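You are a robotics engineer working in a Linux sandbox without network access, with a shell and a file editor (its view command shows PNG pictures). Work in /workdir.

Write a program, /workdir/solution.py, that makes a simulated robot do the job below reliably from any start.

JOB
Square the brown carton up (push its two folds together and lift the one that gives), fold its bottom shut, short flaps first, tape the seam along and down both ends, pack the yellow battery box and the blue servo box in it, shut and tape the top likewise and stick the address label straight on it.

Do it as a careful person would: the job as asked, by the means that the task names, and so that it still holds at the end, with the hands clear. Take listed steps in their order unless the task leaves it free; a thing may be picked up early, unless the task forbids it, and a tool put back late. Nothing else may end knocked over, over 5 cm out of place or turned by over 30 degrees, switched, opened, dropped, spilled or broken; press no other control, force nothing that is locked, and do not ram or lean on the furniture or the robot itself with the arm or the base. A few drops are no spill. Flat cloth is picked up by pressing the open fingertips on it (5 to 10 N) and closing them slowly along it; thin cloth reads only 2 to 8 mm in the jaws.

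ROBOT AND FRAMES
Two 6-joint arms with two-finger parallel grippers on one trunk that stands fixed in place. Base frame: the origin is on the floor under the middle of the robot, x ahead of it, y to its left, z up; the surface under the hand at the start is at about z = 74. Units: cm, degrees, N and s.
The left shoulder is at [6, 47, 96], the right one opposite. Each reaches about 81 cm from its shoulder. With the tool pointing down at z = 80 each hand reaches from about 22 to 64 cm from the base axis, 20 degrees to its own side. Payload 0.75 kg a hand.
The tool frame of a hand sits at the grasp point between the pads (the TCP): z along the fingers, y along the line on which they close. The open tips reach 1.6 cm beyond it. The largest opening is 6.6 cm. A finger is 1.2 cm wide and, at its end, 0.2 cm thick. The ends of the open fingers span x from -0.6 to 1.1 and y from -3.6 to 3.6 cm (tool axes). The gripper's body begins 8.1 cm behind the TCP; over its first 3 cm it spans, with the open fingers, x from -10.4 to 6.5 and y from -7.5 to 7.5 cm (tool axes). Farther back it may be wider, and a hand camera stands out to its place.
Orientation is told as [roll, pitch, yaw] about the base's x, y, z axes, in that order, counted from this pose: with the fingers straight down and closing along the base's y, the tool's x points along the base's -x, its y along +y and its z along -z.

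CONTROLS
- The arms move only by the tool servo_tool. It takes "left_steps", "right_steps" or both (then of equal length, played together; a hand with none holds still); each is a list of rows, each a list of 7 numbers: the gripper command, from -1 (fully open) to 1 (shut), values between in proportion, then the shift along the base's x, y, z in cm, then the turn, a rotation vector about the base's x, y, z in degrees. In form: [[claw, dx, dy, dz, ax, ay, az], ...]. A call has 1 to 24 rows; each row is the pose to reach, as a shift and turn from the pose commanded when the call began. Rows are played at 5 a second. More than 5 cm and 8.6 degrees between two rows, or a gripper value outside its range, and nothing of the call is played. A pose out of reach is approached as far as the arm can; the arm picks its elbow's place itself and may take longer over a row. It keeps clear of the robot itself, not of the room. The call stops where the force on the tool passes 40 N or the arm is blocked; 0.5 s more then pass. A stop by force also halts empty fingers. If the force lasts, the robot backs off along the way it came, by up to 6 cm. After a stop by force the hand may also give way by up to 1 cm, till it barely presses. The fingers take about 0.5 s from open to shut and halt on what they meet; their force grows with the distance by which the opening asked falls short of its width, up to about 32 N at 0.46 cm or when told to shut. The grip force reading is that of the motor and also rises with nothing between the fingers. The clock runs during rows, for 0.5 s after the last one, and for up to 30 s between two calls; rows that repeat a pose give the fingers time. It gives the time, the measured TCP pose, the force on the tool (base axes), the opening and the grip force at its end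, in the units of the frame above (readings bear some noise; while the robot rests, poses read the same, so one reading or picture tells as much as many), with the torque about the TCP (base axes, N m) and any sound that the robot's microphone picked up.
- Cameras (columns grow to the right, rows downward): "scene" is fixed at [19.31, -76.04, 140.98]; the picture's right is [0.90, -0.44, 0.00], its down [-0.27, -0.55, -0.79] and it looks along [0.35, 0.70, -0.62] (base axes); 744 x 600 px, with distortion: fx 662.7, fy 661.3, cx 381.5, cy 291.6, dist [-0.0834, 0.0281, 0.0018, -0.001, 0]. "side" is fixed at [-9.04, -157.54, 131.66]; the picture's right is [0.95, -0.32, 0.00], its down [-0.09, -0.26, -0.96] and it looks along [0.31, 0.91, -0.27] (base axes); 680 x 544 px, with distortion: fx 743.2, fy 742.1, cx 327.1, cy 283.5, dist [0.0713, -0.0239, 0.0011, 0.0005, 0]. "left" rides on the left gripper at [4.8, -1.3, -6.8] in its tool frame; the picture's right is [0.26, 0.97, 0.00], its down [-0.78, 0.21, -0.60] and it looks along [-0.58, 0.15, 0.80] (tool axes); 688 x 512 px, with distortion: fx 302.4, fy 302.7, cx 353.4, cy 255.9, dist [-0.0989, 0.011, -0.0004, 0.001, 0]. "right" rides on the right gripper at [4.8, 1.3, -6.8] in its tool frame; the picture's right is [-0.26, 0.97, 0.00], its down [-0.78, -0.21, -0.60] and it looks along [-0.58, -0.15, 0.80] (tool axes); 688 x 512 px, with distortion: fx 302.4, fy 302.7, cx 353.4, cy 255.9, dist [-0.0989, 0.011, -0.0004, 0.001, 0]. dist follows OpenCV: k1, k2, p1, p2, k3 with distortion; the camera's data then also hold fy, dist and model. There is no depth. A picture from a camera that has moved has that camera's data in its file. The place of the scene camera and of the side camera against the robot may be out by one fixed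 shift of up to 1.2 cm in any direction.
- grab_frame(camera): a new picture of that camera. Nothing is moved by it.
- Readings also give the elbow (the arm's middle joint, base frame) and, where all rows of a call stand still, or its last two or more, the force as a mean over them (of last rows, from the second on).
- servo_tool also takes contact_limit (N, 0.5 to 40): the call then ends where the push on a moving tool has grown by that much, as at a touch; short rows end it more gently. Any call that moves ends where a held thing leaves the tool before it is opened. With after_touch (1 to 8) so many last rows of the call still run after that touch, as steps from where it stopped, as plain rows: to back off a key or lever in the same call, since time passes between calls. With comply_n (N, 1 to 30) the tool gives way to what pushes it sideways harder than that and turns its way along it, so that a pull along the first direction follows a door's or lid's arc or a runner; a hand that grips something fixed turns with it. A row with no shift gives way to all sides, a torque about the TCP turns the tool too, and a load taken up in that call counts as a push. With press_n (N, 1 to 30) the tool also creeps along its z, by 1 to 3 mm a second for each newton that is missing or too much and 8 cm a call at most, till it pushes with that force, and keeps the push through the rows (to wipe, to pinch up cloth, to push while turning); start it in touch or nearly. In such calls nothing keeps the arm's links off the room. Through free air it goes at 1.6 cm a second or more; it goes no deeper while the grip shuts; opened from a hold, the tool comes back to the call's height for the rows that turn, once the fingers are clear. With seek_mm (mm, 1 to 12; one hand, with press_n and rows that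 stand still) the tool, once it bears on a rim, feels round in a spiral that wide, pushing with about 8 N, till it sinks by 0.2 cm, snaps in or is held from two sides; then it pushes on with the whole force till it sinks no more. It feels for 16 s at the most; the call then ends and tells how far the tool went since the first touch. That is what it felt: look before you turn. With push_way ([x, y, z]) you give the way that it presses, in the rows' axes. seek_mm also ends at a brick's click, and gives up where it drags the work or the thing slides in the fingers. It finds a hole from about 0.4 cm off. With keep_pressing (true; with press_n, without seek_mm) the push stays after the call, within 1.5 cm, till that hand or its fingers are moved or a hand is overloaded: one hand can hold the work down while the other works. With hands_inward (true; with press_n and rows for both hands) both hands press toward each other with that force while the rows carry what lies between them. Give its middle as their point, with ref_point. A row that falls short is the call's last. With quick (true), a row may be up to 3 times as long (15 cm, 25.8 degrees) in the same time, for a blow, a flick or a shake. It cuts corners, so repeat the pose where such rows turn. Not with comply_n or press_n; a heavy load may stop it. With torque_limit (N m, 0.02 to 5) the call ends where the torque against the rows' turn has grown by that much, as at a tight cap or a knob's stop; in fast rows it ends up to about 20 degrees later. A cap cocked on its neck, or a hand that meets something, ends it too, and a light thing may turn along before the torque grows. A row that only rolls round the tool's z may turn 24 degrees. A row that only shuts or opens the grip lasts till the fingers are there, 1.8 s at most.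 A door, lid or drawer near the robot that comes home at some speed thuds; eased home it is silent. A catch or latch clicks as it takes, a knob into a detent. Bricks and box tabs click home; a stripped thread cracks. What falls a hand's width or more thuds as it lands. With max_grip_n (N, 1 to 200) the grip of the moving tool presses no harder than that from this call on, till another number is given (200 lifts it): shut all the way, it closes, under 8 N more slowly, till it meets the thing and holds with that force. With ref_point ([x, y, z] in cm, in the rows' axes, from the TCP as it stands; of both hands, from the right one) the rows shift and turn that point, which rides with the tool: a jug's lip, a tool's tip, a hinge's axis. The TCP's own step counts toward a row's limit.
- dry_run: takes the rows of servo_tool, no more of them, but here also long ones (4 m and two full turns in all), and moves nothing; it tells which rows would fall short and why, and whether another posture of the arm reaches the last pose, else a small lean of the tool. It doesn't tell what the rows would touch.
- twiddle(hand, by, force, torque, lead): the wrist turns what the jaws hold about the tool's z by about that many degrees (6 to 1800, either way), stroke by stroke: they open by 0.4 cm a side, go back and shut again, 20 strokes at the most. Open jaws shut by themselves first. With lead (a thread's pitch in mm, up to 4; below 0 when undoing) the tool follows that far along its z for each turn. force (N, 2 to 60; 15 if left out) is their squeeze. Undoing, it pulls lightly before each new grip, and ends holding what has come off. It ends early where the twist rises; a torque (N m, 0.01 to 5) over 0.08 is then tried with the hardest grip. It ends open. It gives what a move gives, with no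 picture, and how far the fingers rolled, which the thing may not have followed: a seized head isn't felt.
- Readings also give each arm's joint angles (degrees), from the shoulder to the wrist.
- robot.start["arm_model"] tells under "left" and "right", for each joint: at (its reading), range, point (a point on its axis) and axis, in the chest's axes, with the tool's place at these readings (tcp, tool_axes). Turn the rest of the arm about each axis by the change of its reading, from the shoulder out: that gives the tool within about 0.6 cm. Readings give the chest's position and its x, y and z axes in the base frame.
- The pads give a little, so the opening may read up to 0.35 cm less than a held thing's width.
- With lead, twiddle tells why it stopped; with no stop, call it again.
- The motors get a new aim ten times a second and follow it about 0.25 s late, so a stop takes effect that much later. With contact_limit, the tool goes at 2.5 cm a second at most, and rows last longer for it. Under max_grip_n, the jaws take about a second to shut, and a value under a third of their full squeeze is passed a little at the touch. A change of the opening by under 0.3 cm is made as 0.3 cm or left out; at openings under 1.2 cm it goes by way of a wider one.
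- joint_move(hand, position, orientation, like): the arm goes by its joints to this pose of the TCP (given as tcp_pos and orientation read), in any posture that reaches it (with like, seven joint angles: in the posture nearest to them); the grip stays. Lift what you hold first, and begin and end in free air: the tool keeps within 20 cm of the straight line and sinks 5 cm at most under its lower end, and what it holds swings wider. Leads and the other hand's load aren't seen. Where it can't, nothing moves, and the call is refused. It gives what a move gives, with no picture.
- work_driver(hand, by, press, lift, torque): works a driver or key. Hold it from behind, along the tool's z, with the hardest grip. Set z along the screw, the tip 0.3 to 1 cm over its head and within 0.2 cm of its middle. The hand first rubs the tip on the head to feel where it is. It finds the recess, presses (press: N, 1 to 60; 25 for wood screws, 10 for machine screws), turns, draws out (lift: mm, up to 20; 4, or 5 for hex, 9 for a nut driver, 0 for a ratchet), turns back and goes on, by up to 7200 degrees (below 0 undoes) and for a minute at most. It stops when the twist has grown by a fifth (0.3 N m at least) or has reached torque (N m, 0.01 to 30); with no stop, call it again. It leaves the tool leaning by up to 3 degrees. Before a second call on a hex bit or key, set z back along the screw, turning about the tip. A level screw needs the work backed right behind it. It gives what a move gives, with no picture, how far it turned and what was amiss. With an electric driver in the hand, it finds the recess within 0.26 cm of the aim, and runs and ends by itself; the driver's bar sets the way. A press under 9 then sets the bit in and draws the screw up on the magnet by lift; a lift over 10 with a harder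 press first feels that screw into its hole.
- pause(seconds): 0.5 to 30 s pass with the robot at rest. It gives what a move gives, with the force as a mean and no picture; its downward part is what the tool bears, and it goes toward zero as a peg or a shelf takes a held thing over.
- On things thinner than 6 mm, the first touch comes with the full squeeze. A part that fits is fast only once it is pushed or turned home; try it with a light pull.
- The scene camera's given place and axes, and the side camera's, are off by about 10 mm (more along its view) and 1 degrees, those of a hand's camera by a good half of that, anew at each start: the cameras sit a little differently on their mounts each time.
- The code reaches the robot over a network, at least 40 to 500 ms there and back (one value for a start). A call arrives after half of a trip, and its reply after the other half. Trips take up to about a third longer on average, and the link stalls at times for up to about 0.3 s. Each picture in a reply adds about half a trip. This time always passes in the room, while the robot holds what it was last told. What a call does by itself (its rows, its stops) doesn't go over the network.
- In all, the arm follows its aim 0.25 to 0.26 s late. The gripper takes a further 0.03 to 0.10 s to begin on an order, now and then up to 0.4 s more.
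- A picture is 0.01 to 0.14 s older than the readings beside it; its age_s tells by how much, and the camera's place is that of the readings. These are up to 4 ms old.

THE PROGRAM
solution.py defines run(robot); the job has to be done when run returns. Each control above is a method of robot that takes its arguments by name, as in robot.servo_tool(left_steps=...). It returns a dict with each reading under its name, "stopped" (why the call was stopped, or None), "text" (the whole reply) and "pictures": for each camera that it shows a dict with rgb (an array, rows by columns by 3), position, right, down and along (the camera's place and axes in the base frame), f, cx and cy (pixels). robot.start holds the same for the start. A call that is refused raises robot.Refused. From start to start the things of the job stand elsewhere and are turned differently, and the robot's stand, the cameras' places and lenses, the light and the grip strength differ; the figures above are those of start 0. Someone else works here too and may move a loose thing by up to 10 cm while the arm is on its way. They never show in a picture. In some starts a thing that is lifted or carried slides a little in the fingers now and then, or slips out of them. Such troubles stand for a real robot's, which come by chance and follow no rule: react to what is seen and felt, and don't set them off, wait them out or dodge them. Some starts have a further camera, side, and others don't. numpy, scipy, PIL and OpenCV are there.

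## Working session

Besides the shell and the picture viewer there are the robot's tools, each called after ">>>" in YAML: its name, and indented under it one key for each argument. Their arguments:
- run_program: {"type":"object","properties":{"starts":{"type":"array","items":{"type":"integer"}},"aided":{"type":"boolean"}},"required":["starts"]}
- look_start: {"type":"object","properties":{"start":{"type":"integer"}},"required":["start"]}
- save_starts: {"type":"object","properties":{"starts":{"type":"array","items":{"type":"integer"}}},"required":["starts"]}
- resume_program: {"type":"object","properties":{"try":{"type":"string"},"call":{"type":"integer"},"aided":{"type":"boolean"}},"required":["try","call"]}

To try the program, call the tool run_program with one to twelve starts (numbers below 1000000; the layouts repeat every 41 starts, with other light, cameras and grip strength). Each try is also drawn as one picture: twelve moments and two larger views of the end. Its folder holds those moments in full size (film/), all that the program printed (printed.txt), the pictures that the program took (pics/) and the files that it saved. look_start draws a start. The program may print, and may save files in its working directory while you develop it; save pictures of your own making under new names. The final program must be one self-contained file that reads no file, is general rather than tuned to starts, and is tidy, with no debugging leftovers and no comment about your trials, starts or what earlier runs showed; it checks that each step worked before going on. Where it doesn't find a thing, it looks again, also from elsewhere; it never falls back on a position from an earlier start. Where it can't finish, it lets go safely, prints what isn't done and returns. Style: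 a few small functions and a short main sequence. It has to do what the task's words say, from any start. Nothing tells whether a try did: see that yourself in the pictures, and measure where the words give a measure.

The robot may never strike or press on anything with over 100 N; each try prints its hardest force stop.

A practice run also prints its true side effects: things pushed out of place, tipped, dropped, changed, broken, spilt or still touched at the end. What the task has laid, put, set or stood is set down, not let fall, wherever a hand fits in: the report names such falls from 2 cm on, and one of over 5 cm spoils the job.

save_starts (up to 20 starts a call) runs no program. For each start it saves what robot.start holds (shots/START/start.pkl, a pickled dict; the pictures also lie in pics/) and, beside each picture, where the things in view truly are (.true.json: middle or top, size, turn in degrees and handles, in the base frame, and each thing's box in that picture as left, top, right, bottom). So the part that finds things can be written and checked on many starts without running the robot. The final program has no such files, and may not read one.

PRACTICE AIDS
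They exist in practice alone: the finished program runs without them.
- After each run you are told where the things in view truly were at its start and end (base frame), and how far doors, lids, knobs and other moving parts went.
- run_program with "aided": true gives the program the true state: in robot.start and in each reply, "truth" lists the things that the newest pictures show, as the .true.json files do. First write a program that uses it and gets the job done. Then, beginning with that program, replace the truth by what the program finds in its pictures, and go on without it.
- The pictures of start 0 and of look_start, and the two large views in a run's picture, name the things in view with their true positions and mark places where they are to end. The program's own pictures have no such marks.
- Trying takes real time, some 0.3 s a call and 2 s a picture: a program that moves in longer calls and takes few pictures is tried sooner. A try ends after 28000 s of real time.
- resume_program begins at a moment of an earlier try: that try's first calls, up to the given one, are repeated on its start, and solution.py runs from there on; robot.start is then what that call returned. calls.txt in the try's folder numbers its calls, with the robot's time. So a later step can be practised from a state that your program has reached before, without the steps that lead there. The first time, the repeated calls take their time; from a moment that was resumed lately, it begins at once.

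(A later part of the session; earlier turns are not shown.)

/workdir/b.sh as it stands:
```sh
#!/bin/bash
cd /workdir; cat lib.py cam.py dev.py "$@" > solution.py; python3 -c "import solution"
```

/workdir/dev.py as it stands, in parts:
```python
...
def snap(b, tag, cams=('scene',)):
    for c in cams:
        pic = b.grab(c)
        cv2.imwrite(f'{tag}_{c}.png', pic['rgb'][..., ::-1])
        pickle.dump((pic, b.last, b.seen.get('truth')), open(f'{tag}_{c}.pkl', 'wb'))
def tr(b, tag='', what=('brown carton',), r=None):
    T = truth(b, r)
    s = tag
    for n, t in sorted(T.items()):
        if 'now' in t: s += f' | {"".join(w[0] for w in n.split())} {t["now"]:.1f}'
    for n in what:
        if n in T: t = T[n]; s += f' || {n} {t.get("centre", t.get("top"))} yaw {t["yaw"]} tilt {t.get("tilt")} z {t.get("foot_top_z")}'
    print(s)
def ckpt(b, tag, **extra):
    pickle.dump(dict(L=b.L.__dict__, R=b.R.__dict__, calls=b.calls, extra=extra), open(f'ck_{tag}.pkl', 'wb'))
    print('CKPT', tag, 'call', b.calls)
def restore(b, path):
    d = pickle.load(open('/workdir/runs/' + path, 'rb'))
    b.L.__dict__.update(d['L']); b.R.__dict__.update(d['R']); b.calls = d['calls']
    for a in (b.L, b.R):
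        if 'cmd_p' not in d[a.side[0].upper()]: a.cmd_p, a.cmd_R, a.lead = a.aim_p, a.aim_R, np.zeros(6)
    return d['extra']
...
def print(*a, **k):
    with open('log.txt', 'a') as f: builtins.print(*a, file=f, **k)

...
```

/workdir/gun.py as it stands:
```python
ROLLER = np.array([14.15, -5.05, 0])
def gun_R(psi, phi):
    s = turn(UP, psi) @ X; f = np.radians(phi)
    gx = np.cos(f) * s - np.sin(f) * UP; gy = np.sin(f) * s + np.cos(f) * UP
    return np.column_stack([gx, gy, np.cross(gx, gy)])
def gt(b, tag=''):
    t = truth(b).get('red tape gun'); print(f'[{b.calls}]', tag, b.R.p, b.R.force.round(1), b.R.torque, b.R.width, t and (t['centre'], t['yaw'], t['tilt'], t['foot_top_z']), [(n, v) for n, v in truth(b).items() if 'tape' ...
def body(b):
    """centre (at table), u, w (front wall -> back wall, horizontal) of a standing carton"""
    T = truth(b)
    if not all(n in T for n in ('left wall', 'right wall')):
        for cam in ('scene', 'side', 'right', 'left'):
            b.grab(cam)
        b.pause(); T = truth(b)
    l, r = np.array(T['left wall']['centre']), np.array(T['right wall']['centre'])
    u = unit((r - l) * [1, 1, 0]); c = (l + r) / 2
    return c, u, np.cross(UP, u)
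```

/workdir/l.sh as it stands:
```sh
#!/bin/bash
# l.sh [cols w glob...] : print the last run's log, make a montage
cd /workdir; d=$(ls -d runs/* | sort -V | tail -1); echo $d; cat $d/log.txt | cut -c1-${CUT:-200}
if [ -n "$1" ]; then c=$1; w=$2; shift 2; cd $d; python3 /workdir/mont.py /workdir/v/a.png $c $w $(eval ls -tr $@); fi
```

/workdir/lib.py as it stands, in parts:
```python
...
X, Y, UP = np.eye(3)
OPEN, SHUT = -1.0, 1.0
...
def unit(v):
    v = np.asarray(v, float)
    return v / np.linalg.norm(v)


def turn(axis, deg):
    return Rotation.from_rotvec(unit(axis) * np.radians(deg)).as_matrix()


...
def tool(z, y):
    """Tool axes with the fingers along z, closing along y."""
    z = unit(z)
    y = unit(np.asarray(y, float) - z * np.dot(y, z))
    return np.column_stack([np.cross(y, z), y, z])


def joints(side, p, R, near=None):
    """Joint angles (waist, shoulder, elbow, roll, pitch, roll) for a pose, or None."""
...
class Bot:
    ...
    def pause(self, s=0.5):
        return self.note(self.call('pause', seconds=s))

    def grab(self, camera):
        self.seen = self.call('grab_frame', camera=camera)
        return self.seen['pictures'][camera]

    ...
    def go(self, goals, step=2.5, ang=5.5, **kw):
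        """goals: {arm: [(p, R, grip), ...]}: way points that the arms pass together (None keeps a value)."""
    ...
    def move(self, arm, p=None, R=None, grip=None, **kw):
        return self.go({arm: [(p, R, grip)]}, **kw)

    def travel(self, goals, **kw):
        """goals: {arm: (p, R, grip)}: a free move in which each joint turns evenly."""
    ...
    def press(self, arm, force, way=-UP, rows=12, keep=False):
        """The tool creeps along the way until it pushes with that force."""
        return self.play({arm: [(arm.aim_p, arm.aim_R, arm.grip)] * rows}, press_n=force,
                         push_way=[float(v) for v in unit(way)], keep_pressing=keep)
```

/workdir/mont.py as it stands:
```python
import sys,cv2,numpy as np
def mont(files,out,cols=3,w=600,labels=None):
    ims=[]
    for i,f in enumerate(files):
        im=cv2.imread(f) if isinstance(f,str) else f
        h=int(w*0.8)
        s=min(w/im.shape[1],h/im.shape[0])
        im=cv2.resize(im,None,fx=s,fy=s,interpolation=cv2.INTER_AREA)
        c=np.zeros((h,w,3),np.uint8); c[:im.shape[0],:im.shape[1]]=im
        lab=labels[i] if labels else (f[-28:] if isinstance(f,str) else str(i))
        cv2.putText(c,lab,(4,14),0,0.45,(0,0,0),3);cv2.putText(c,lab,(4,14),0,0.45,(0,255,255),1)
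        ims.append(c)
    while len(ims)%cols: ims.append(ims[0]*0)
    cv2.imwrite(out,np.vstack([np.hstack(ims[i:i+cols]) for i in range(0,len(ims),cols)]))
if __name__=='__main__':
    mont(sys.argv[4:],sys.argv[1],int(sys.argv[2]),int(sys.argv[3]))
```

```bash
cd /workdir
cat > e.py <<'EOF'
def G(w): return 1 - 2 * w / 6.6
def run(robot):
    b = Bot(robot); L, R = b.L, b.R
    restore(b, '047_start13/ck_b.pkl'); b.grab('scene'); b.pause()
    c, u, w = body(b)
    def at(a, mid, depth, g):
        s = 1 if a is R else -1
        z = unit(-UP + 0.2 * w); tip = c + s * (10.17 - mid) * u + (4.2 - depth) * UP + 1.0 * w
        return tip - 1.6 * z, tool(z, -u), g
    print([joints(a.side, *at(a, 1.5, 3, 0)[:2]).round() for a in (L, R)])
    b.go({a: [at(a, 1.2, -5, OPEN)] for a in (L, R)}, free=True)
    for wd in (1.8, 1.3, 0.8):
        b.go({a: [at(a, 1.2, -1, OPEN), at(a, 0.6, 3.2, OPEN)] for a in (L, R)}, step=0.7); tr(b, f'down F{L.force.round()}{R.force.round()}', [])
        b.go({a: [at(a, 0.5, 3.2, G(g)) for g in np.linspace(6, wd, 8)] + [at(a, 0.5, 3.2, G(wd))] * 3 for a in (L, R)}); tr(b, f'{wd} {L.width} {R.width} {b.last["left_grasp_force"]} {b.last["right_grasp_force"]}', [])
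        if wd == 1.3: snap(b, 'a', ['side'])
        b.go({a: [at(a, 0.5, 3.2, G(g)) for g in np.linspace(wd, 5, 4)] + [at(a, 1, 0, OPEN), at(a, 1.2, -3, OPEN)] for a in (L, R)}, step=0.7); tr(b, 'free')
        ckpt(b, f'w{wd}')
EOF
./b.sh gun.py e.py
```

```text
(no output)
```

>>> resume_program:
  try: "047_start13"
  call: 166
  aided: true

```text
start 13: the program ran to its end; ended at 419 s after 13 calls; force stops 0; side effects: none; picture: runs/049_start13/film.png
truly, at the start (base frame, cm): brown carton middle [37.1, 2.3, 74.2], turned -90.0 degrees; yellow battery box middle [39.3, 23.6, 75.7], turned -106.0 degrees; brown carton inside top [33.2, 2.3, 81.3], turned -90.0 degrees; blue servo box middle [30.3, 22.1, 75.4], turned 24.0 degrees; address label middle [51.9, 19.0, 81.5], turned -102.0 degrees; brown carton back bottom flap middle [29.0, -11.7, 75.1], turned to 0.0 degrees (shut 90.0, open 0.0); brown carton back wall middle [37.1, -11.7, 75.1], turned to 178.0 degrees (shut 90.0, open 0.0); brown carton right bottom flap middle [29.4, -14.7, 74.4], turned to -0.0 degrees (shut 90.0, open 0.0); brown carton front bottom flap middle [29.0, 2.3, 74.2], turned to 0.0 degrees (shut 90.0, open 0.0); brown carton left bottom flap middle [29.4, 5.3, 74.8], turned to 0.0 degrees (shut 90.0, open 0.0); brown carton right wall middle [37.2, -14.8, 74.4], turned to 2.0 degrees (shut 90.0, open 0.0); brown carton left wall middle [37.1, 5.3, 74.8], turned to 2.0 degrees (shut 90.0, open 0.0); brown carton back top flap middle [45.3, -11.7, 75.1], turned to 0.0 degrees (shut 90.0, open 0.0); brown carton right top flap middle [44.9, -14.7, 74.4], turned to -0.0 degrees (shut 90.0, open 0.0); brown carton front top flap middle [45.3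, 2.3, 74.2], turned to 0.0 degrees (shut 90.0, open 0.0); brown carton left top flap middle [44.9, 5.3, 74.8], turned to 0.0 degrees (shut 90.0, open 0.0)
truly, at the end (base frame, cm): brown carton middle [31.0, -11.0, 85.6], turned -94.0 degrees; yellow battery box middle [39.3, 23.6, 75.7], turned -106.0 degrees; brown carton inside top [38.2, -11.4, 89.6], turned -94.0 degrees; blue servo box middle [30.3, 22.1, 75.4], turned 24.0 degrees; address label middle [51.9, 19.0, 81.5], turned -102.0 degrees; brown carton left bottom flap middle [38.4, -5.1, 89.0], turned to 103.5 degrees (shut 90.0, open 0.0); brown carton right bottom flap middle [37.8, -18.5, 89.1], turned to 101.4 degrees (shut 90.0, open 0.0); brown carton left wall middle [38.9, -1.6, 85.6], turned to 87.2 degrees (shut 90.0, open 0.0); brown carton right wall middle [37.4, -21.9, 85.6], turned to 87.2 degrees (shut 90.0, open 0.0); brown carton back bottom flap middle [46.3, -12.7, 93.6], turned to -16.1 degrees (shut 90.0, open 0.0); brown carton front bottom flap middle [30.9, -11.0, 93.8], turned to -1.4 degrees (shut 90.0, open 0.0); brown carton back wall middle [45.3, -12.6, 85.6], turned to 92.8 degrees (shut 90.0, open 0.0); brown carton left top flap middle [38.8, -2.1, 77.9], turned to 8.2 degrees (shut 90.0, open 0.0); brown carton right top flap middle [37.4, -21.9, 77.9], turned to 1.1 degrees (shut 90.0, open 0.0); brown carton back top flap middle [45.4, -12.6, 77.5], turned to -1.3 degrees (shut 90.0, open 0.0); brown carton front top flap middle [31.0, -11.0, 77.5], turned to 0.0 degrees (shut 90.0, open 0.0)
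truly, parts that move: brown carton back bottom flap turns from 90 (shut) to 0 (open) degrees: 0 at the start, -16.1 to 0 on the way, -16.1 at the end; brown carton back wall turns from 90 (shut) to 0 (open) degrees: 178 at the start, 89.7 to 178 on the way, 92.8 at the end; brown carton right bottom flap turns from 90 (shut) to 0 (open) degrees: -0 at the start, -0 to 172 on the way, 101.4 at the end; brown carton front bottom flap turns from 90 (shut) to 0 (open) degrees: 0 at the start, -2.9 to 0 on the way, -1.4 at the end; brown carton left bottom flap turns from 90 (shut) to 0 (open) degrees: 0 at the start, 0 to 172 on the way, 103.5 at the end; brown carton right wall turns from 90 (shut) to 0 (open) degrees: 2 at the start, 2 to 90.3 on the way, 87.2 at the end; brown carton left wall turns from 90 (shut) to 0 (open) degrees: 2 at the start, 2 to 90.3 on the way, 87.2 at the end; brown carton back top flap turns from 90 (shut) to 0 (open) degrees: 0 at the start, -2 to 0 on the way, -1.3 at the end
```

```bash
cd /workdir; CUT=260 ./l.sh
```

```text
runs/049_start13
[array([59., 57., 32., -9., 85., 54.]), array([ 43.,  15., 107., -11.,  52.,  54.])]
REACH left 2 5 [39.36 -3.84 97.94] [ 0.11 -0.17 -0.98] None
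STOP 169 out of reach ['left hand out of reach, approached as far as the arm can: row 3 (row 3: the arm is stretched; short by 0.3 cm and 2.0 degrees)']
down F[  9. -16.   3.][0. 2. 6.] | bbf -15.9 | btf -1.9 | bw 92.1 | fbf -2.9 | ftf 2.3 | lbf 141.1 | ltf 8.2 | lw 87.9 | rbf 146.0 | rtf 1.1 | rw 87.9
1.8 1.82 1.87 1.1 1.1 | bbf -16.0 | btf -1.9 | bw 92.7 | fbf -1.5 | ftf 1.5 | lbf 166.2 | ltf 8.2 | lw 87.3 | rbf 172.0 | rtf 1.1 | rw 87.3
REACH left 12 14 [39.88 -3.14 93.77] [ 0.2  -0.02 -0.98] None
STOP 172 out of reach ['left hand out of reach, approached as far as the arm can: row 14 (row 14: the arm is stretched; short by 0.3 cm and 0.0 degrees)']
free | bbf -16.0 | btf -1.9 | bw 92.6 | fbf -1.5 | ftf 1.2 | lbf 94.5 | ltf 8.2 | lw 87.4 | rbf 96.9 | rtf 1.1 | rw 87.4 || brown carton [30.8, -11.3, 85.6] yaw -94.0 tilt 90 z [81.1, 90.2]
CKPT w1.8 call 172
down F[ 10. -18.   2.][1. 2. 4.] | bbf -16.0 | btf -1.9 | bw 92.6 | fbf -1.5 | ftf 1.2 | lbf 144.7 | ltf 8.2 | lw 87.4 | rbf 124.1 | rtf 1.1 | rw 87.4
1.3 1.14 1.17 2.1 3.7 | bbf -16.0 | btf -1.8 | bw 92.6 | fbf -1.5 | ftf 1.1 | lbf 171.5 | ltf 8.2 | lw 87.4 | rbf 161.7 | rtf 1.1 | rw 87.4
REACH left 12 14 [39.88 -3.14 93.77] [ 0.2  -0.02 -0.98] None
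STOP 176 out of reach ['left hand out of reach, approached as far as the arm can: row 14 (row 14: the arm is stretched; short by 0.4 cm and 0.0 degrees)']
free | bbf -16.0 | btf -1.8 | bw 92.7 | fbf -1.5 | ftf 1.1 | lbf 101.2 | ltf 8.2 | lw 87.3 | rbf 96.8 | rtf 1.1 | rw 87.3 || brown carton [30.9, -10.4, 85.6] yaw -94.0 tilt 90 z [81.1, 90.2]
CKPT w1.3 call 176
down F[ 11. -18.   1.][2. 1. 6.] | bbf -16.0 | btf -1.8 | bw 92.6 | fbf -1.5 | ftf 1.1 | lbf 141.0 | ltf 8.2 | lw 87.4 | rbf 131.9 | rtf 1.1 | rw 87.4
STOP 178 stopped in row 9 (right hand): the held thing left the tool; the commanded pose is now the measured one []
0.8 1.09 0.88 20.4 4.6 | bbf -16.0 | btf -1.7 | bw 92.5 | fbf -1.5 | ftf 1.1 | lbf 172.0 | ltf 8.2 | lw 87.5 | rbf 168.4 | rtf 1.1 | rw 87.5
REACH left 14 16 [39.88 -3.14 93.77] [ 0.2  -0.02 -0.98] None
STOP 179 out of reach ['left hand out of reach, approached as far as the arm can: row 15 (row 15: the arm is stretched; short by 0.8 cm and 0.0 degrees)']
free | bbf -16.1 | btf -1.3 | bw 92.8 | fbf -1.4 | ftf 0.0 | lbf 103.5 | ltf 8.2 | lw 87.2 | rbf 101.4 | rtf 1.1 | rw 87.2 || brown carton [31.0, -11.0, 85.6] yaw -94.0 tilt 90 z [81.1, 90.2]
CKPT w0.8 call 179
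```

```bash
cd /workdir
cat >> gun.py <<'EOF'
def G(w): return 1 - 2 * w / 6.6
FLIP = np.diag([-1.0, -1.0, 1.0])
def best(a, poses):
    """the poses, or the same with the hand rolled half a turn, whichever is better for the joints"""
    def cost(ps):
        qs = [joints(a.side, p[0], p[1]) for p in ps]
        if any(q is None for q in qs): return 1e9
        return max(abs(q[5]) for q in qs) + max([np.abs(q - r).max() for q, r in zip(qs, qs[1:])] + [0])
    return min([poses, [(p[0], p[1] @ FLIP, *p[2:]) for p in poses]], key=cost)
EOF
cat > e.py <<'EOF'
def run(robot):
    b = Bot(robot); L, R = b.L, b.R
    restore(b, '049_start13/ck_w1.8.pkl'); b.grab('scene'); b.pause()
    c, u, w = body(b); yaw0 = np.degrees(np.arctan2(w[1], w[0]))
    def pinch(c, yaw, up=0):
        w = turn(UP, yaw) @ X
        return c + 7.5 * w + (4.55 + 5.5 + up) * UP, tool(-UP, w)
    b.move(L, L.aim_p + 6 * Y - 4 * X + 4 * UP); b.move(L, L.aim_p + 12 * Y); b.move(R, R.aim_p + 9 * UP)
    c1 = np.array([37, -9, c[2]])
    ps = best(R, [pinch(c, yaw0, 6), pinch(c, yaw0)] + [pinch(c + (c1 - c) * t, yaw0 + (-90 - yaw0) * t, 0.2) for t in np.linspace(0.1, 1, 10)])
    b.travel({R: (*ps[0], OPEN)})
    b.go({R: ps[1:2]}); b.move(R, grip=SHUT); b.pause(); print(R.width)
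    b.go({R: ps[2:]}, step=1.2, ang=4)
    b.move(R, grip=-0.3); b.move(R, R.aim_p + 6 * UP); tr(b, 'turned')
    c, u, w = body(b); print(c, u); u = -u; w = np.cross(UP, u)      # u far, w left
    def at(a, th, rad=4.5, out=0.0, up=0):
        s = 1 if a is L else -1; t = np.radians(th); lean = np.radians(50 - 15 * th / 90)
        d = -s * w * np.sin(t) + UP * np.cos(t); n = s * w * np.cos(t) + UP * np.sin(t)
        tip = c + s * 7.17 * w + 4.55 * UP + rad * d + (0.3 + out) * n + up * UP
        z = -s * w * np.sin(lean) - UP * np.cos(lean)
        return tip - 1.6 * z, tool(z, -s * u), -0.5
    P = {a: best(a, [at(a, 0, out=5, up=5), at(a, 0, out=3)] + [at(a, t) for t in range(0, 106, 15)] + [at(a, 75), at(a, 45), at(a, 45, out=4)]) for a in (L, R)}
    for a in (L, R): print([joints(a.side, *P[a][k][:2]).round() for k in (0, 8)], P[a][0][1][:, 0])
    b.move(R, R.aim_p - 10 * w)
    b.travel({a: P[a][0] for a in (L, R)})
    b.go({a: P[a][1:2] for a in (L, R)}, free=True)
    for k in (2, 4, 6, 8):
        if b.go({a: P[a][k:k + 2] for a in (L, R)}, step=0.5): return
        tr(b, f'{k} F{L.force.round()}{R.force.round()}', [])
    snap(b, 'a', ['side'])
    b.go({a: P[a][10:] for a in (L, R)}, step=0.8); tr(b, 'free')
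    snap(b, 'b', ['side'])
    ckpt(b, 'a')
    c, u, w = body(b); u = -u; w = np.cross(UP, u)
    b.move(L, L.aim_p + 8 * w + 3 * UP)
    Rr = tool(-UP + 0.3 * u, w); top = c + 4.9 * UP
    ps = best(R, [(top + 4 * u + 9 * UP, Rr, OPEN), (top + 4 * u - 1.6 * Rr[:, 2] - 0.3 * UP, Rr, OPEN)])
    b.travel({R: ps[0]}); b.go({R: ps[1:]}, step=0.7); tr(b, f'R press {R.force}', [])
    d = turn(UP, -50) @ u; Rl = tool(d * np.sin(np.radians(48)) - UP * np.cos(np.radians(48)), np.cross(UP, d))
    p = top - 6.5 * u - 1.6 * Rl[:, 2]; print(joints('left', p, Rl))
    b.travel({L: (p + 4 * UP, Rl, OPEN)}); b.move(L, p + 0.5 * UP, step=0.7); b.press(L, 8, keep=True); tr(b, f'L press {L.force}', [])
    b.move(R, R.aim_p + 8 * UP); tr(b, 'R off'); snap(b, 'c', ['side', 'right'])
    ckpt(b, 'b')
EOF
./b.sh gun.py e.py
```

```text
(no output)
```

>>> resume_program:
  try: "049_start13"
  call: 172
  aided: true

```text
start 13: the program ran to its end; ended at 466 s after 32 calls; force stops 0; side effects: none; picture: runs/050_start13/film.png
truly, at the start (base frame, cm): brown carton middle [37.1, 2.3, 74.2], turned -90.0 degrees; yellow battery box middle [39.3, 23.6, 75.7], turned -106.0 degrees; brown carton inside top [33.2, 2.3, 81.3], turned -90.0 degrees; blue servo box middle [30.3, 22.1, 75.4], turned 24.0 degrees; address label middle [51.9, 19.0, 81.5], turned -102.0 degrees; brown carton back bottom flap middle [29.0, -11.7, 75.1], turned to 0.0 degrees (shut 90.0, open 0.0); brown carton back wall middle [37.1, -11.7, 75.1], turned to 178.0 degrees (shut 90.0, open 0.0); brown carton right bottom flap middle [29.4, -14.7, 74.4], turned to -0.0 degrees (shut 90.0, open 0.0); brown carton front bottom flap middle [29.0, 2.3, 74.2], turned to 0.0 degrees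 (shut 90.0, open 0.0); brown carton left bottom flap middle [29.4, 5.3, 74.8], turned to 0.0 degrees (shut 90.0, open 0.0); brown carton right wall middle [37.2, -14.8, 74.4], turned to 2.0 degrees (shut 90.0, open 0.0); brown carton left wall middle [37.1, 5.3, 74.8], turned to 2.0 degrees (shut 90.0, open 0.0); brown carton back top flap middle [45.3, -11.7, 75.1], turned to 0.0 degrees (shut 90.0, open 0.0); brown carton right top flap middle [44.9, -14.7, 74.4], turned to -0.0 degrees (shut 90.0, open 0.0); brown carton front top flap middle [45.3, 2.3, 74.2], turned to 0.0 degrees (shut 90.0, open 0.0); brown carton left top flap middle [44.9, 5.3, 74.8], turned to 0.0 degrees (shut 90.0, open 0.0)
truly, at the end (base frame, cm): brown carton middle [37.4, -10.8, 85.6], turned -127.0 degrees; yellow battery box middle [39.3, 23.6, 75.7], turned -106.0 degrees; brown carton inside top [43.2, -15.1, 89.6], turned -127.0 degrees; blue servo box middle [30.3, 22.1, 75.4], turned 24.0 degrees; address label middle [51.9, 19.0, 81.5], turned -102.0 degrees; brown carton back bottom flap middle [47.0, -18.7, 93.2], turned to 33.2 degrees (shut 90.0, open 0.0); brown carton front bottom flap middle [36.9, -10.4, 93.7], turned to -10.1 degrees (shut 90.0, open 0.0); brown carton right wall middle [36.9, -23.5, 85.6], turned to 87.2 degrees (shut 90.0, open 0.0); brown carton right bottom flap middle [39.2, -20.7, 89.4], turned to 96.4 degrees (shut 90.0, open 0.0); brown carton front top flap middle [37.4, -10.8, 77.5], turned to 0.3 degrees (shut 90.0, open 0.0); brown carton left bottom flap middle [46.8, -9.9, 89.6], turned to 94.1 degrees (shut 90.0, open 0.0); brown carton right top flap middle [37.0, -23.4, 77.9], turned to 1.1 degrees (shut 90.0, open 0.0); brown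 carton back wall middle [48.6, -19.9, 85.6], turned to 92.8 degrees (shut 90.0, open 0.0); brown carton left wall middle [49.1, -7.2, 85.6], turned to 87.2 degrees (shut 90.0, open 0.0); brown carton back top flap middle [48.6, -19.9, 77.5], turned to -1.4 degrees (shut 90.0, open 0.0); brown carton left top flap middle [48.8, -7.5, 77.9], turned to 8.2 degrees (shut 90.0, open 0.0)
truly, parts that move: brown carton back bottom flap turns from 90 (shut) to 0 (open) degrees: 0 at the start, -16 to 78.2 on the way, 33.2 at the end; brown carton back wall turns from 90 (shut) to 0 (open) degrees: 178 at the start, 89.7 to 178 on the way, 92.8 at the end; brown carton right bottom flap turns from 90 (shut) to 0 (open) degrees: -0 at the start, -0 to 172 on the way, 96.4 at the end; brown carton front bottom flap turns from 90 (shut) to 0 (open) degrees: 0 at the start, -22.1 to 7.2 on the way, -10.1 at the end; brown carton left bottom flap turns from 90 (shut) to 0 (open) degrees: 0 at the start, 0 to 166.2 on the way, 94.1 at the end; brown carton right wall turns from 90 (shut) to 0 (open) degrees: 2 at the start, 2 to 90.3 on the way, 87.2 at the end; brown carton left wall turns from 90 (shut) to 0 (open) degrees: 2 at the start, 2 to 90.3 on the way, 87.2 at the end; brown carton back top flap turns from 90 (shut) to 0 (open) degrees: 0 at the start, -2 to 3 on the way, -1.4 at the end
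```

```bash
cd /workdir; CUT=260 ./l.sh 4 450 '[a-g]*_*.png'
```

```text
runs/050_start13
0.23
turned | bbf -12.4 | btf -1.4 | bw 91.8 | fbf -1.2 | ftf 1.3 | lbf 94.2 | ltf 8.2 | lw 88.2 | rbf 96.6 | rtf 1.1 | rw 88.2 || brown carton [37.6, -3.0, 85.6] yaw -180.0 tilt 90 z [81.1, 90.2]
[ 37.45 -10.25  85.6 ] [-1. -0.  0.]
[array([ 42.,  16.,  93.,  52.,  46., -77.]), array([ 53.,  39.,  65.,  27.,  49., -49.])] [-0.    0.64 -0.77]
[array([ 14.,  -1., 116.,  56.,  64.,  78.]), array([ 35.,  13., 108.,  42.,  45.,  98.])] [-0.    0.64  0.77]
2 F[-7. 13. -0.][-6. -8. -0.] | bbf 30.5 | btf -1.4 | bw 92.8 | fbf 5.8 | ftf 0.5 | lbf 94.2 | ltf 8.2 | lw 87.2 | rbf 96.5 | rtf 1.1 | rw 87.2
4 F[-7. 14. -1.][ -7. -10.   3.] | bbf 63.7 | btf 0.2 | bw 92.8 | fbf 7.2 | ftf -0.3 | lbf 94.1 | ltf 8.2 | lw 87.2 | rbf 96.5 | rtf 1.1 | rw 87.2
6 F[-7. 12. -1.][-6. -4.  3.] | bbf 62.4 | btf 0.8 | bw 92.8 | fbf 1.7 | ftf -0.6 | lbf 94.1 | ltf 8.2 | lw 87.2 | rbf 96.4 | rtf 1.1 | rw 87.2
8 F[-8. 11.  8.][-4. -3.  5.] | bbf 77.7 | btf 3.0 | bw 92.8 | fbf 1.5 | ftf -4.4 | lbf 94.1 | ltf 8.2 | lw 87.2 | rbf 96.4 | rtf 1.1 | rw 87.2
free | bbf 39.7 | btf -0.4 | bw 92.8 | fbf 1.5 | ftf -0.9 | lbf 94.1 | ltf 8.2 | lw 87.2 | rbf 96.4 | rtf 1.1 | rw 87.2 || brown carton [37.6, -8.7, 85.6] yaw -180.0 tilt 90 z [81.1, 90.2]
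CKPT a call 195
R press [ 2.6  6.4 15. ] | bbf 69.3 | btf 1.0 | bw 91.3 | fbf -22.1 | ftf -4.8 | lbf 94.1 | ltf 8.2 | lw 88.7 | rbf 96.4 | rtf 1.1 | rw 88.7
[ 74.18  41.43  67.24 -36.41  31.24  49.17]
L press [ 0.22 -2.7   2.82] | bbf 33.2 | btf -1.4 | bw 92.8 | fbf -10.2 | ftf 0.3 | lbf 94.1 | ltf 8.2 | lw 87.2 | rbf 96.4 | rtf 1.1 | rw 87.2
R off | bbf 33.2 | btf -1.4 | bw 92.8 | fbf -10.1 | ftf 0.3 | lbf 94.1 | ltf 8.2 | lw 87.2 | rbf 96.4 | rtf 1.1 | rw 87.2 || brown carton [37.4, -10.8, 85.6] yaw -127.0 tilt 90 z [81.1, 90.2]
CKPT b call 204
```

```bash
cd /workdir
cat > e.py <<'EOF'
def run(robot):
    b = Bot(robot); L, R = b.L, b.R
    restore(b, '049_start13/ck_w1.8.pkl'); b.grab('scene'); b.pause()
    c, u, w = body(b); yaw0 = np.degrees(np.arctan2(w[1], w[0]))
    def pinch(c, yaw, up=0):
        w = turn(UP, yaw) @ X
        return c + 7.5 * w + (4.55 + 5.5 + up) * UP, tool(-UP, w)
    b.move(L, L.aim_p + 6 * Y - 4 * X + 4 * UP); b.move(L, L.aim_p + 12 * Y); b.move(R, R.aim_p + 9 * UP)
    c1 = np.array([37, -8, c[2]])
    ps = best(R, [pinch(c, yaw0, 6), pinch(c, yaw0)] + [pinch(c + (c1 - c) * t, yaw0 + (-90 - yaw0) * t, 0.2) for t in np.linspace(0.1, 1, 10)])
    b.travel({R: (*ps[0], OPEN)})
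    b.go({R: ps[1:2]}); b.move(R, grip=SHUT); b.pause(); print(R.width)
    b.go({R: ps[2:]}, step=1.2, ang=4)
    b.move(R, grip=-0.3); b.move(R, R.aim_p + 6 * UP); tr(b, 'turned'); ckpt(b, 't')
    c, u, w = body(b); print(c, u); u = -u; w = np.cross(UP, u)      # u far, w left
    def on(s, th, rad, out=0.0, up=0):
        t = np.radians(th); d = -s * w * np.sin(t) + UP * np.cos(t); n = s * w * np.cos(t) + UP * np.sin(t)
        return c + s * 7.17 * w + 4.55 * UP + rad * d + (0.3 + out) * n + up * UP
    Rr = tool(w * np.sin(0.7) - UP * np.cos(0.7), u)
    d = turn(UP, -50) @ u; Rl = tool(d * np.sin(np.radians(48)) - UP * np.cos(np.radians(48)), np.cross(UP, d)); half = 3.4 * Rl[:, 1]
    r = lambda tip: (tip + 1 * u - 1.6 * Rr[:, 2], Rr, -0.5)
    l = lambda tip, al: (tip + al * u + half - 1.6 * Rl[:, 2], Rl, OPEN)      # the leading tip
    b.move(R, R.aim_p - 10 * w)
    PR = best(R, [r(on(-1, 0, 4.5, 6, 4)), r(on(-1, 0, 4.5, 4))] + [r(on(-1, t, 4.5)) for t in range(0, 91, 15)])
    b.travel({R: PR[0], L: l(on(1, 0, -1.5, 5, 4), 0)})
    b.go({R: PR[1:2], L: [l(on(1, 0, -1.5, 0.3), 0)]}, free=True)
    b.go({R: PR[2:]}, step=0.6); b.press(R, 8); tr(b, f'R down {R.force}')
    c, u, w = body(b); u = -u; w = np.cross(UP, u)
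    b.go({L: [l(on(1, 0, -1.5, 2), 0), l(on(1, 0, 4.5, 2), -7)] + [l(on(1, t, 4.5), -7) for t in range(0, 81, 10)]}, step=0.7); tr(b, f'L folded {L.force}')
    snap(b, 'a', ['side'])
    b.go({L: [l(c + 6.0 * UP - 2.2 * w, -8.5)]}, step=0.6); tr(b, f'L slid {L.force}')
    b.press(L, 8, keep=True); tr(b, f'L press {L.force}', [])
    b.move(R, R.aim_p + 8 * UP - 4 * w); tr(b, 'R off'); snap(b, 'c', ['side', 'right'])
    ckpt(b, 'b')
EOF
./b.sh gun.py e.py
```

```text
(no output)
```

>>> resume_program:
  try: "049_start13"
  call: 172
  aided: true

```text
start 13: the program ran to its end; ended at 458 s after 26 calls; force stops 1, the hardest at 40 N; side effects: parcel right bottom is still touched; parcel front bottom is still touched; picture: runs/051_start13/film.png
truly, at the start (base frame, cm): brown carton middle [37.1, 2.3, 74.2], turned -90.0 degrees; yellow battery box middle [39.3, 23.6, 75.7], turned -106.0 degrees; brown carton inside top [33.2, 2.3, 81.3], turned -90.0 degrees; blue servo box middle [30.3, 22.1, 75.4], turned 24.0 degrees; address label middle [51.9, 19.0, 81.5], turned -102.0 degrees; brown carton back bottom flap middle [29.0, -11.7, 75.1], turned to 0.0 degrees (shut 90.0, open 0.0); brown carton back wall middle [37.1, -11.7, 75.1], turned to 178.0 degrees (shut 90.0, open 0.0); brown carton right bottom flap middle [29.4, -14.7, 74.4], turned to -0.0 degrees (shut 90.0, open 0.0); brown carton front bottom flap middle [29.0, 2.3, 74.2], turned to 0.0 degrees (shut 90.0, open 0.0); brown carton left bottom flap middle [29.4, 5.3, 74.8], turned to 0.0 degrees (shut 90.0, open 0.0); brown carton right wall middle [37.2, -14.8, 74.4], turned to 2.0 degrees (shut 90.0, open 0.0); brown carton left wall middle [37.1,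 5.3, 74.8], turned to 2.0 degrees (shut 90.0, open 0.0); brown carton back top flap middle [45.3, -11.7, 75.1], turned to 0.0 degrees (shut 90.0, open 0.0); brown carton right top flap middle [44.9, -14.7, 74.4], turned to -0.0 degrees (shut 90.0, open 0.0); brown carton front top flap middle [45.3, 2.3, 74.2], turned to 0.0 degrees (shut 90.0, open 0.0); brown carton left top flap middle [44.9, 5.3, 74.8], turned to 0.0 degrees (shut 90.0, open 0.0)
truly, at the end (base frame, cm): brown carton middle [34.9, 1.4, 85.6], turned -152.0 degrees; yellow battery box middle [39.3, 23.6, 75.7], turned -106.0 degrees; brown carton inside top [38.2, -5.0, 89.6], turned -152.0 degrees; blue servo box middle [30.3, 22.1, 75.4], turned 24.0 degrees; address label middle [51.9, 19.0, 81.5], turned -102.0 degrees; brown carton right bottom flap middle [31.8, -8.5, 88.3], turned to 115.0 degrees (shut 90.0, open 0.0); brown carton back bottom flap middle [41.2, -12.2, 93.7], turned to -10.0 degrees (shut 90.0, open 0.0); brown carton back wall middle [41.0, -11.7, 85.7], turned to 92.8 degrees (shut 90.0, open 0.0); brown carton front bottom flap middle [36.5, -1.8, 90.4], turned to 86.6 degrees (shut 90.0, open 0.0); brown carton right wall middle [28.9, -9.9, 85.6], turned to 87.2 degrees (shut 90.0, open 0.0); brown carton left bottom flap middle [43.7, -1.9, 89.6], turned to 94.0 degrees (shut 90.0, open 0.0); brown carton back top flap middle [41.0, -11.8, 77.5], turned to -1.7 degrees (shut 90.0, open 0.0); brown carton right top flap middle [28.9, -9.8, 77.9], turned to 1.1 degrees (shut 90.0, open 0.0); brown carton left wall middle [46.9, -0.4, 85.6], turned to 87.2 degrees (shut 90.0, open 0.0); brown carton front top flap middle [34.9, 1.2, 77.5], turned to 2.5 degrees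 (shut 90.0, open 0.0); brown carton left top flap middle [46.5, -0.6, 77.9], turned to 8.2 degrees (shut 90.0, open 0.0)
truly, parts that move: brown carton back bottom flap turns from 90 (shut) to 0 (open) degrees: 0 at the start, -16 to 1.8 on the way, -10 at the end; brown carton back wall turns from 90 (shut) to 0 (open) degrees: 178 at the start, 87.4 to 178 on the way, 92.8 at the end; brown carton right bottom flap turns from 90 (shut) to 0 (open) degrees: -0 at the start, -0 to 115 on the way, 115 at the end; brown carton front bottom flap turns from 90 (shut) to 0 (open) degrees: 0 at the start, -1.5 to 86.6 on the way, 86.6 at the end; brown carton left bottom flap turns from 90 (shut) to 0 (open) degrees: 0 at the start, 0 to 94.5 on the way, 94 at the end; brown carton right wall turns from 90 (shut) to 0 (open) degrees: 2 at the start, 2 to 92.6 on the way, 87.2 at the end; brown carton left wall turns from 90 (shut) to 0 (open) degrees: 2 at the start, 2 to 92.6 on the way, 87.2 at the end; brown carton back top flap turns from 90 (shut) to 0 (open) degrees: 0 at the start, -1.9 to 0 on the way, -1.7 at the end
```

```bash
cd /workdir; CUT=260 ./l.sh 3 550 '[a-g]*_*.png'
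```

```text
runs/051_start13
0.23
turned | bbf -12.0 | btf -1.8 | bw 92.0 | fbf -1.3 | ftf 1.4 | lbf 94.2 | ltf 8.2 | lw 88.0 | rbf 96.6 | rtf 1.1 | rw 88.0 || brown carton [37.8, -2.1, 85.6] yaw 180.0 tilt 90 z [81.1, 90.2]
CKPT t call 185
[37.5 -9.3 85.6] [-1.    0.01  0.  ]
STOP 189 stopped in row 17 (right hand): the force on the tool passed its limit at 40 N (the readings are from after the stop); the commanded pose is now the m []
R down [ 1.58 -5.28  9.43] | bbf -11.5 | btf -1.6 | bw 87.4 | fbf 5.0 | ftf 3.2 | lbf 94.1 | ltf 8.2 | lw 92.6 | rbf 96.6 | rtf 1.1 | rw 92.6 || brown carton [39.3, -2.3, 84.7] yaw -167.0 tilt 68 z [80.4, 89.0]
L folded [-3.  13.5  5.8] | bbf 1.8 | btf -1.6 | bw 92.8 | fbf 82.4 | ftf 1.6 | lbf 94.1 | ltf 8.2 | lw 87.2 | rbf 96.5 | rtf 1.1 | rw 87.2 || brown carton [37.1, -0.9, 85.5] yaw -155.0 tilt 82 z [81.0, 90.1]
L slid [-4.2 10.2  0.4] | bbf -10.0 | btf -1.7 | bw 92.8 | fbf 61.9 | ftf 1.9 | lbf 94.0 | ltf 8.2 | lw 87.2 | rbf 96.4 | rtf 1.1 | rw 87.2 || brown carton [35.0, 1.1, 85.6] yaw -151.0 tilt 90 z [81.1, 90.2]
L press [ 0.6  -0.19  4.84] | bbf -10.0 | btf -1.7 | bw 92.8 | fbf 77.2 | ftf 2.5 | lbf 94.0 | ltf 8.2 | lw 87.2 | rbf 99.0 | rtf 1.1 | rw 87.2
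R off | bbf -10.0 | btf -1.7 | bw 92.8 | fbf 82.2 | ftf 2.5 | lbf 94.0 | ltf 8.2 | lw 87.2 | rbf 107.8 | rtf 1.1 | rw 87.2 || brown carton [34.9, 1.3, 85.6] yaw -152.0 tilt 90 z [81.1, 90.2]
CKPT b call 198
```

```bash
cd /workdir; ls
```

```text
b.sh
cam.py
dev.py
e.py
fit.py
gun.py
kin.py
l.sh
lay.py
lib.py
mont.py
off.py
pics
runs
shots
solution.py
start0
summ.py
v
```

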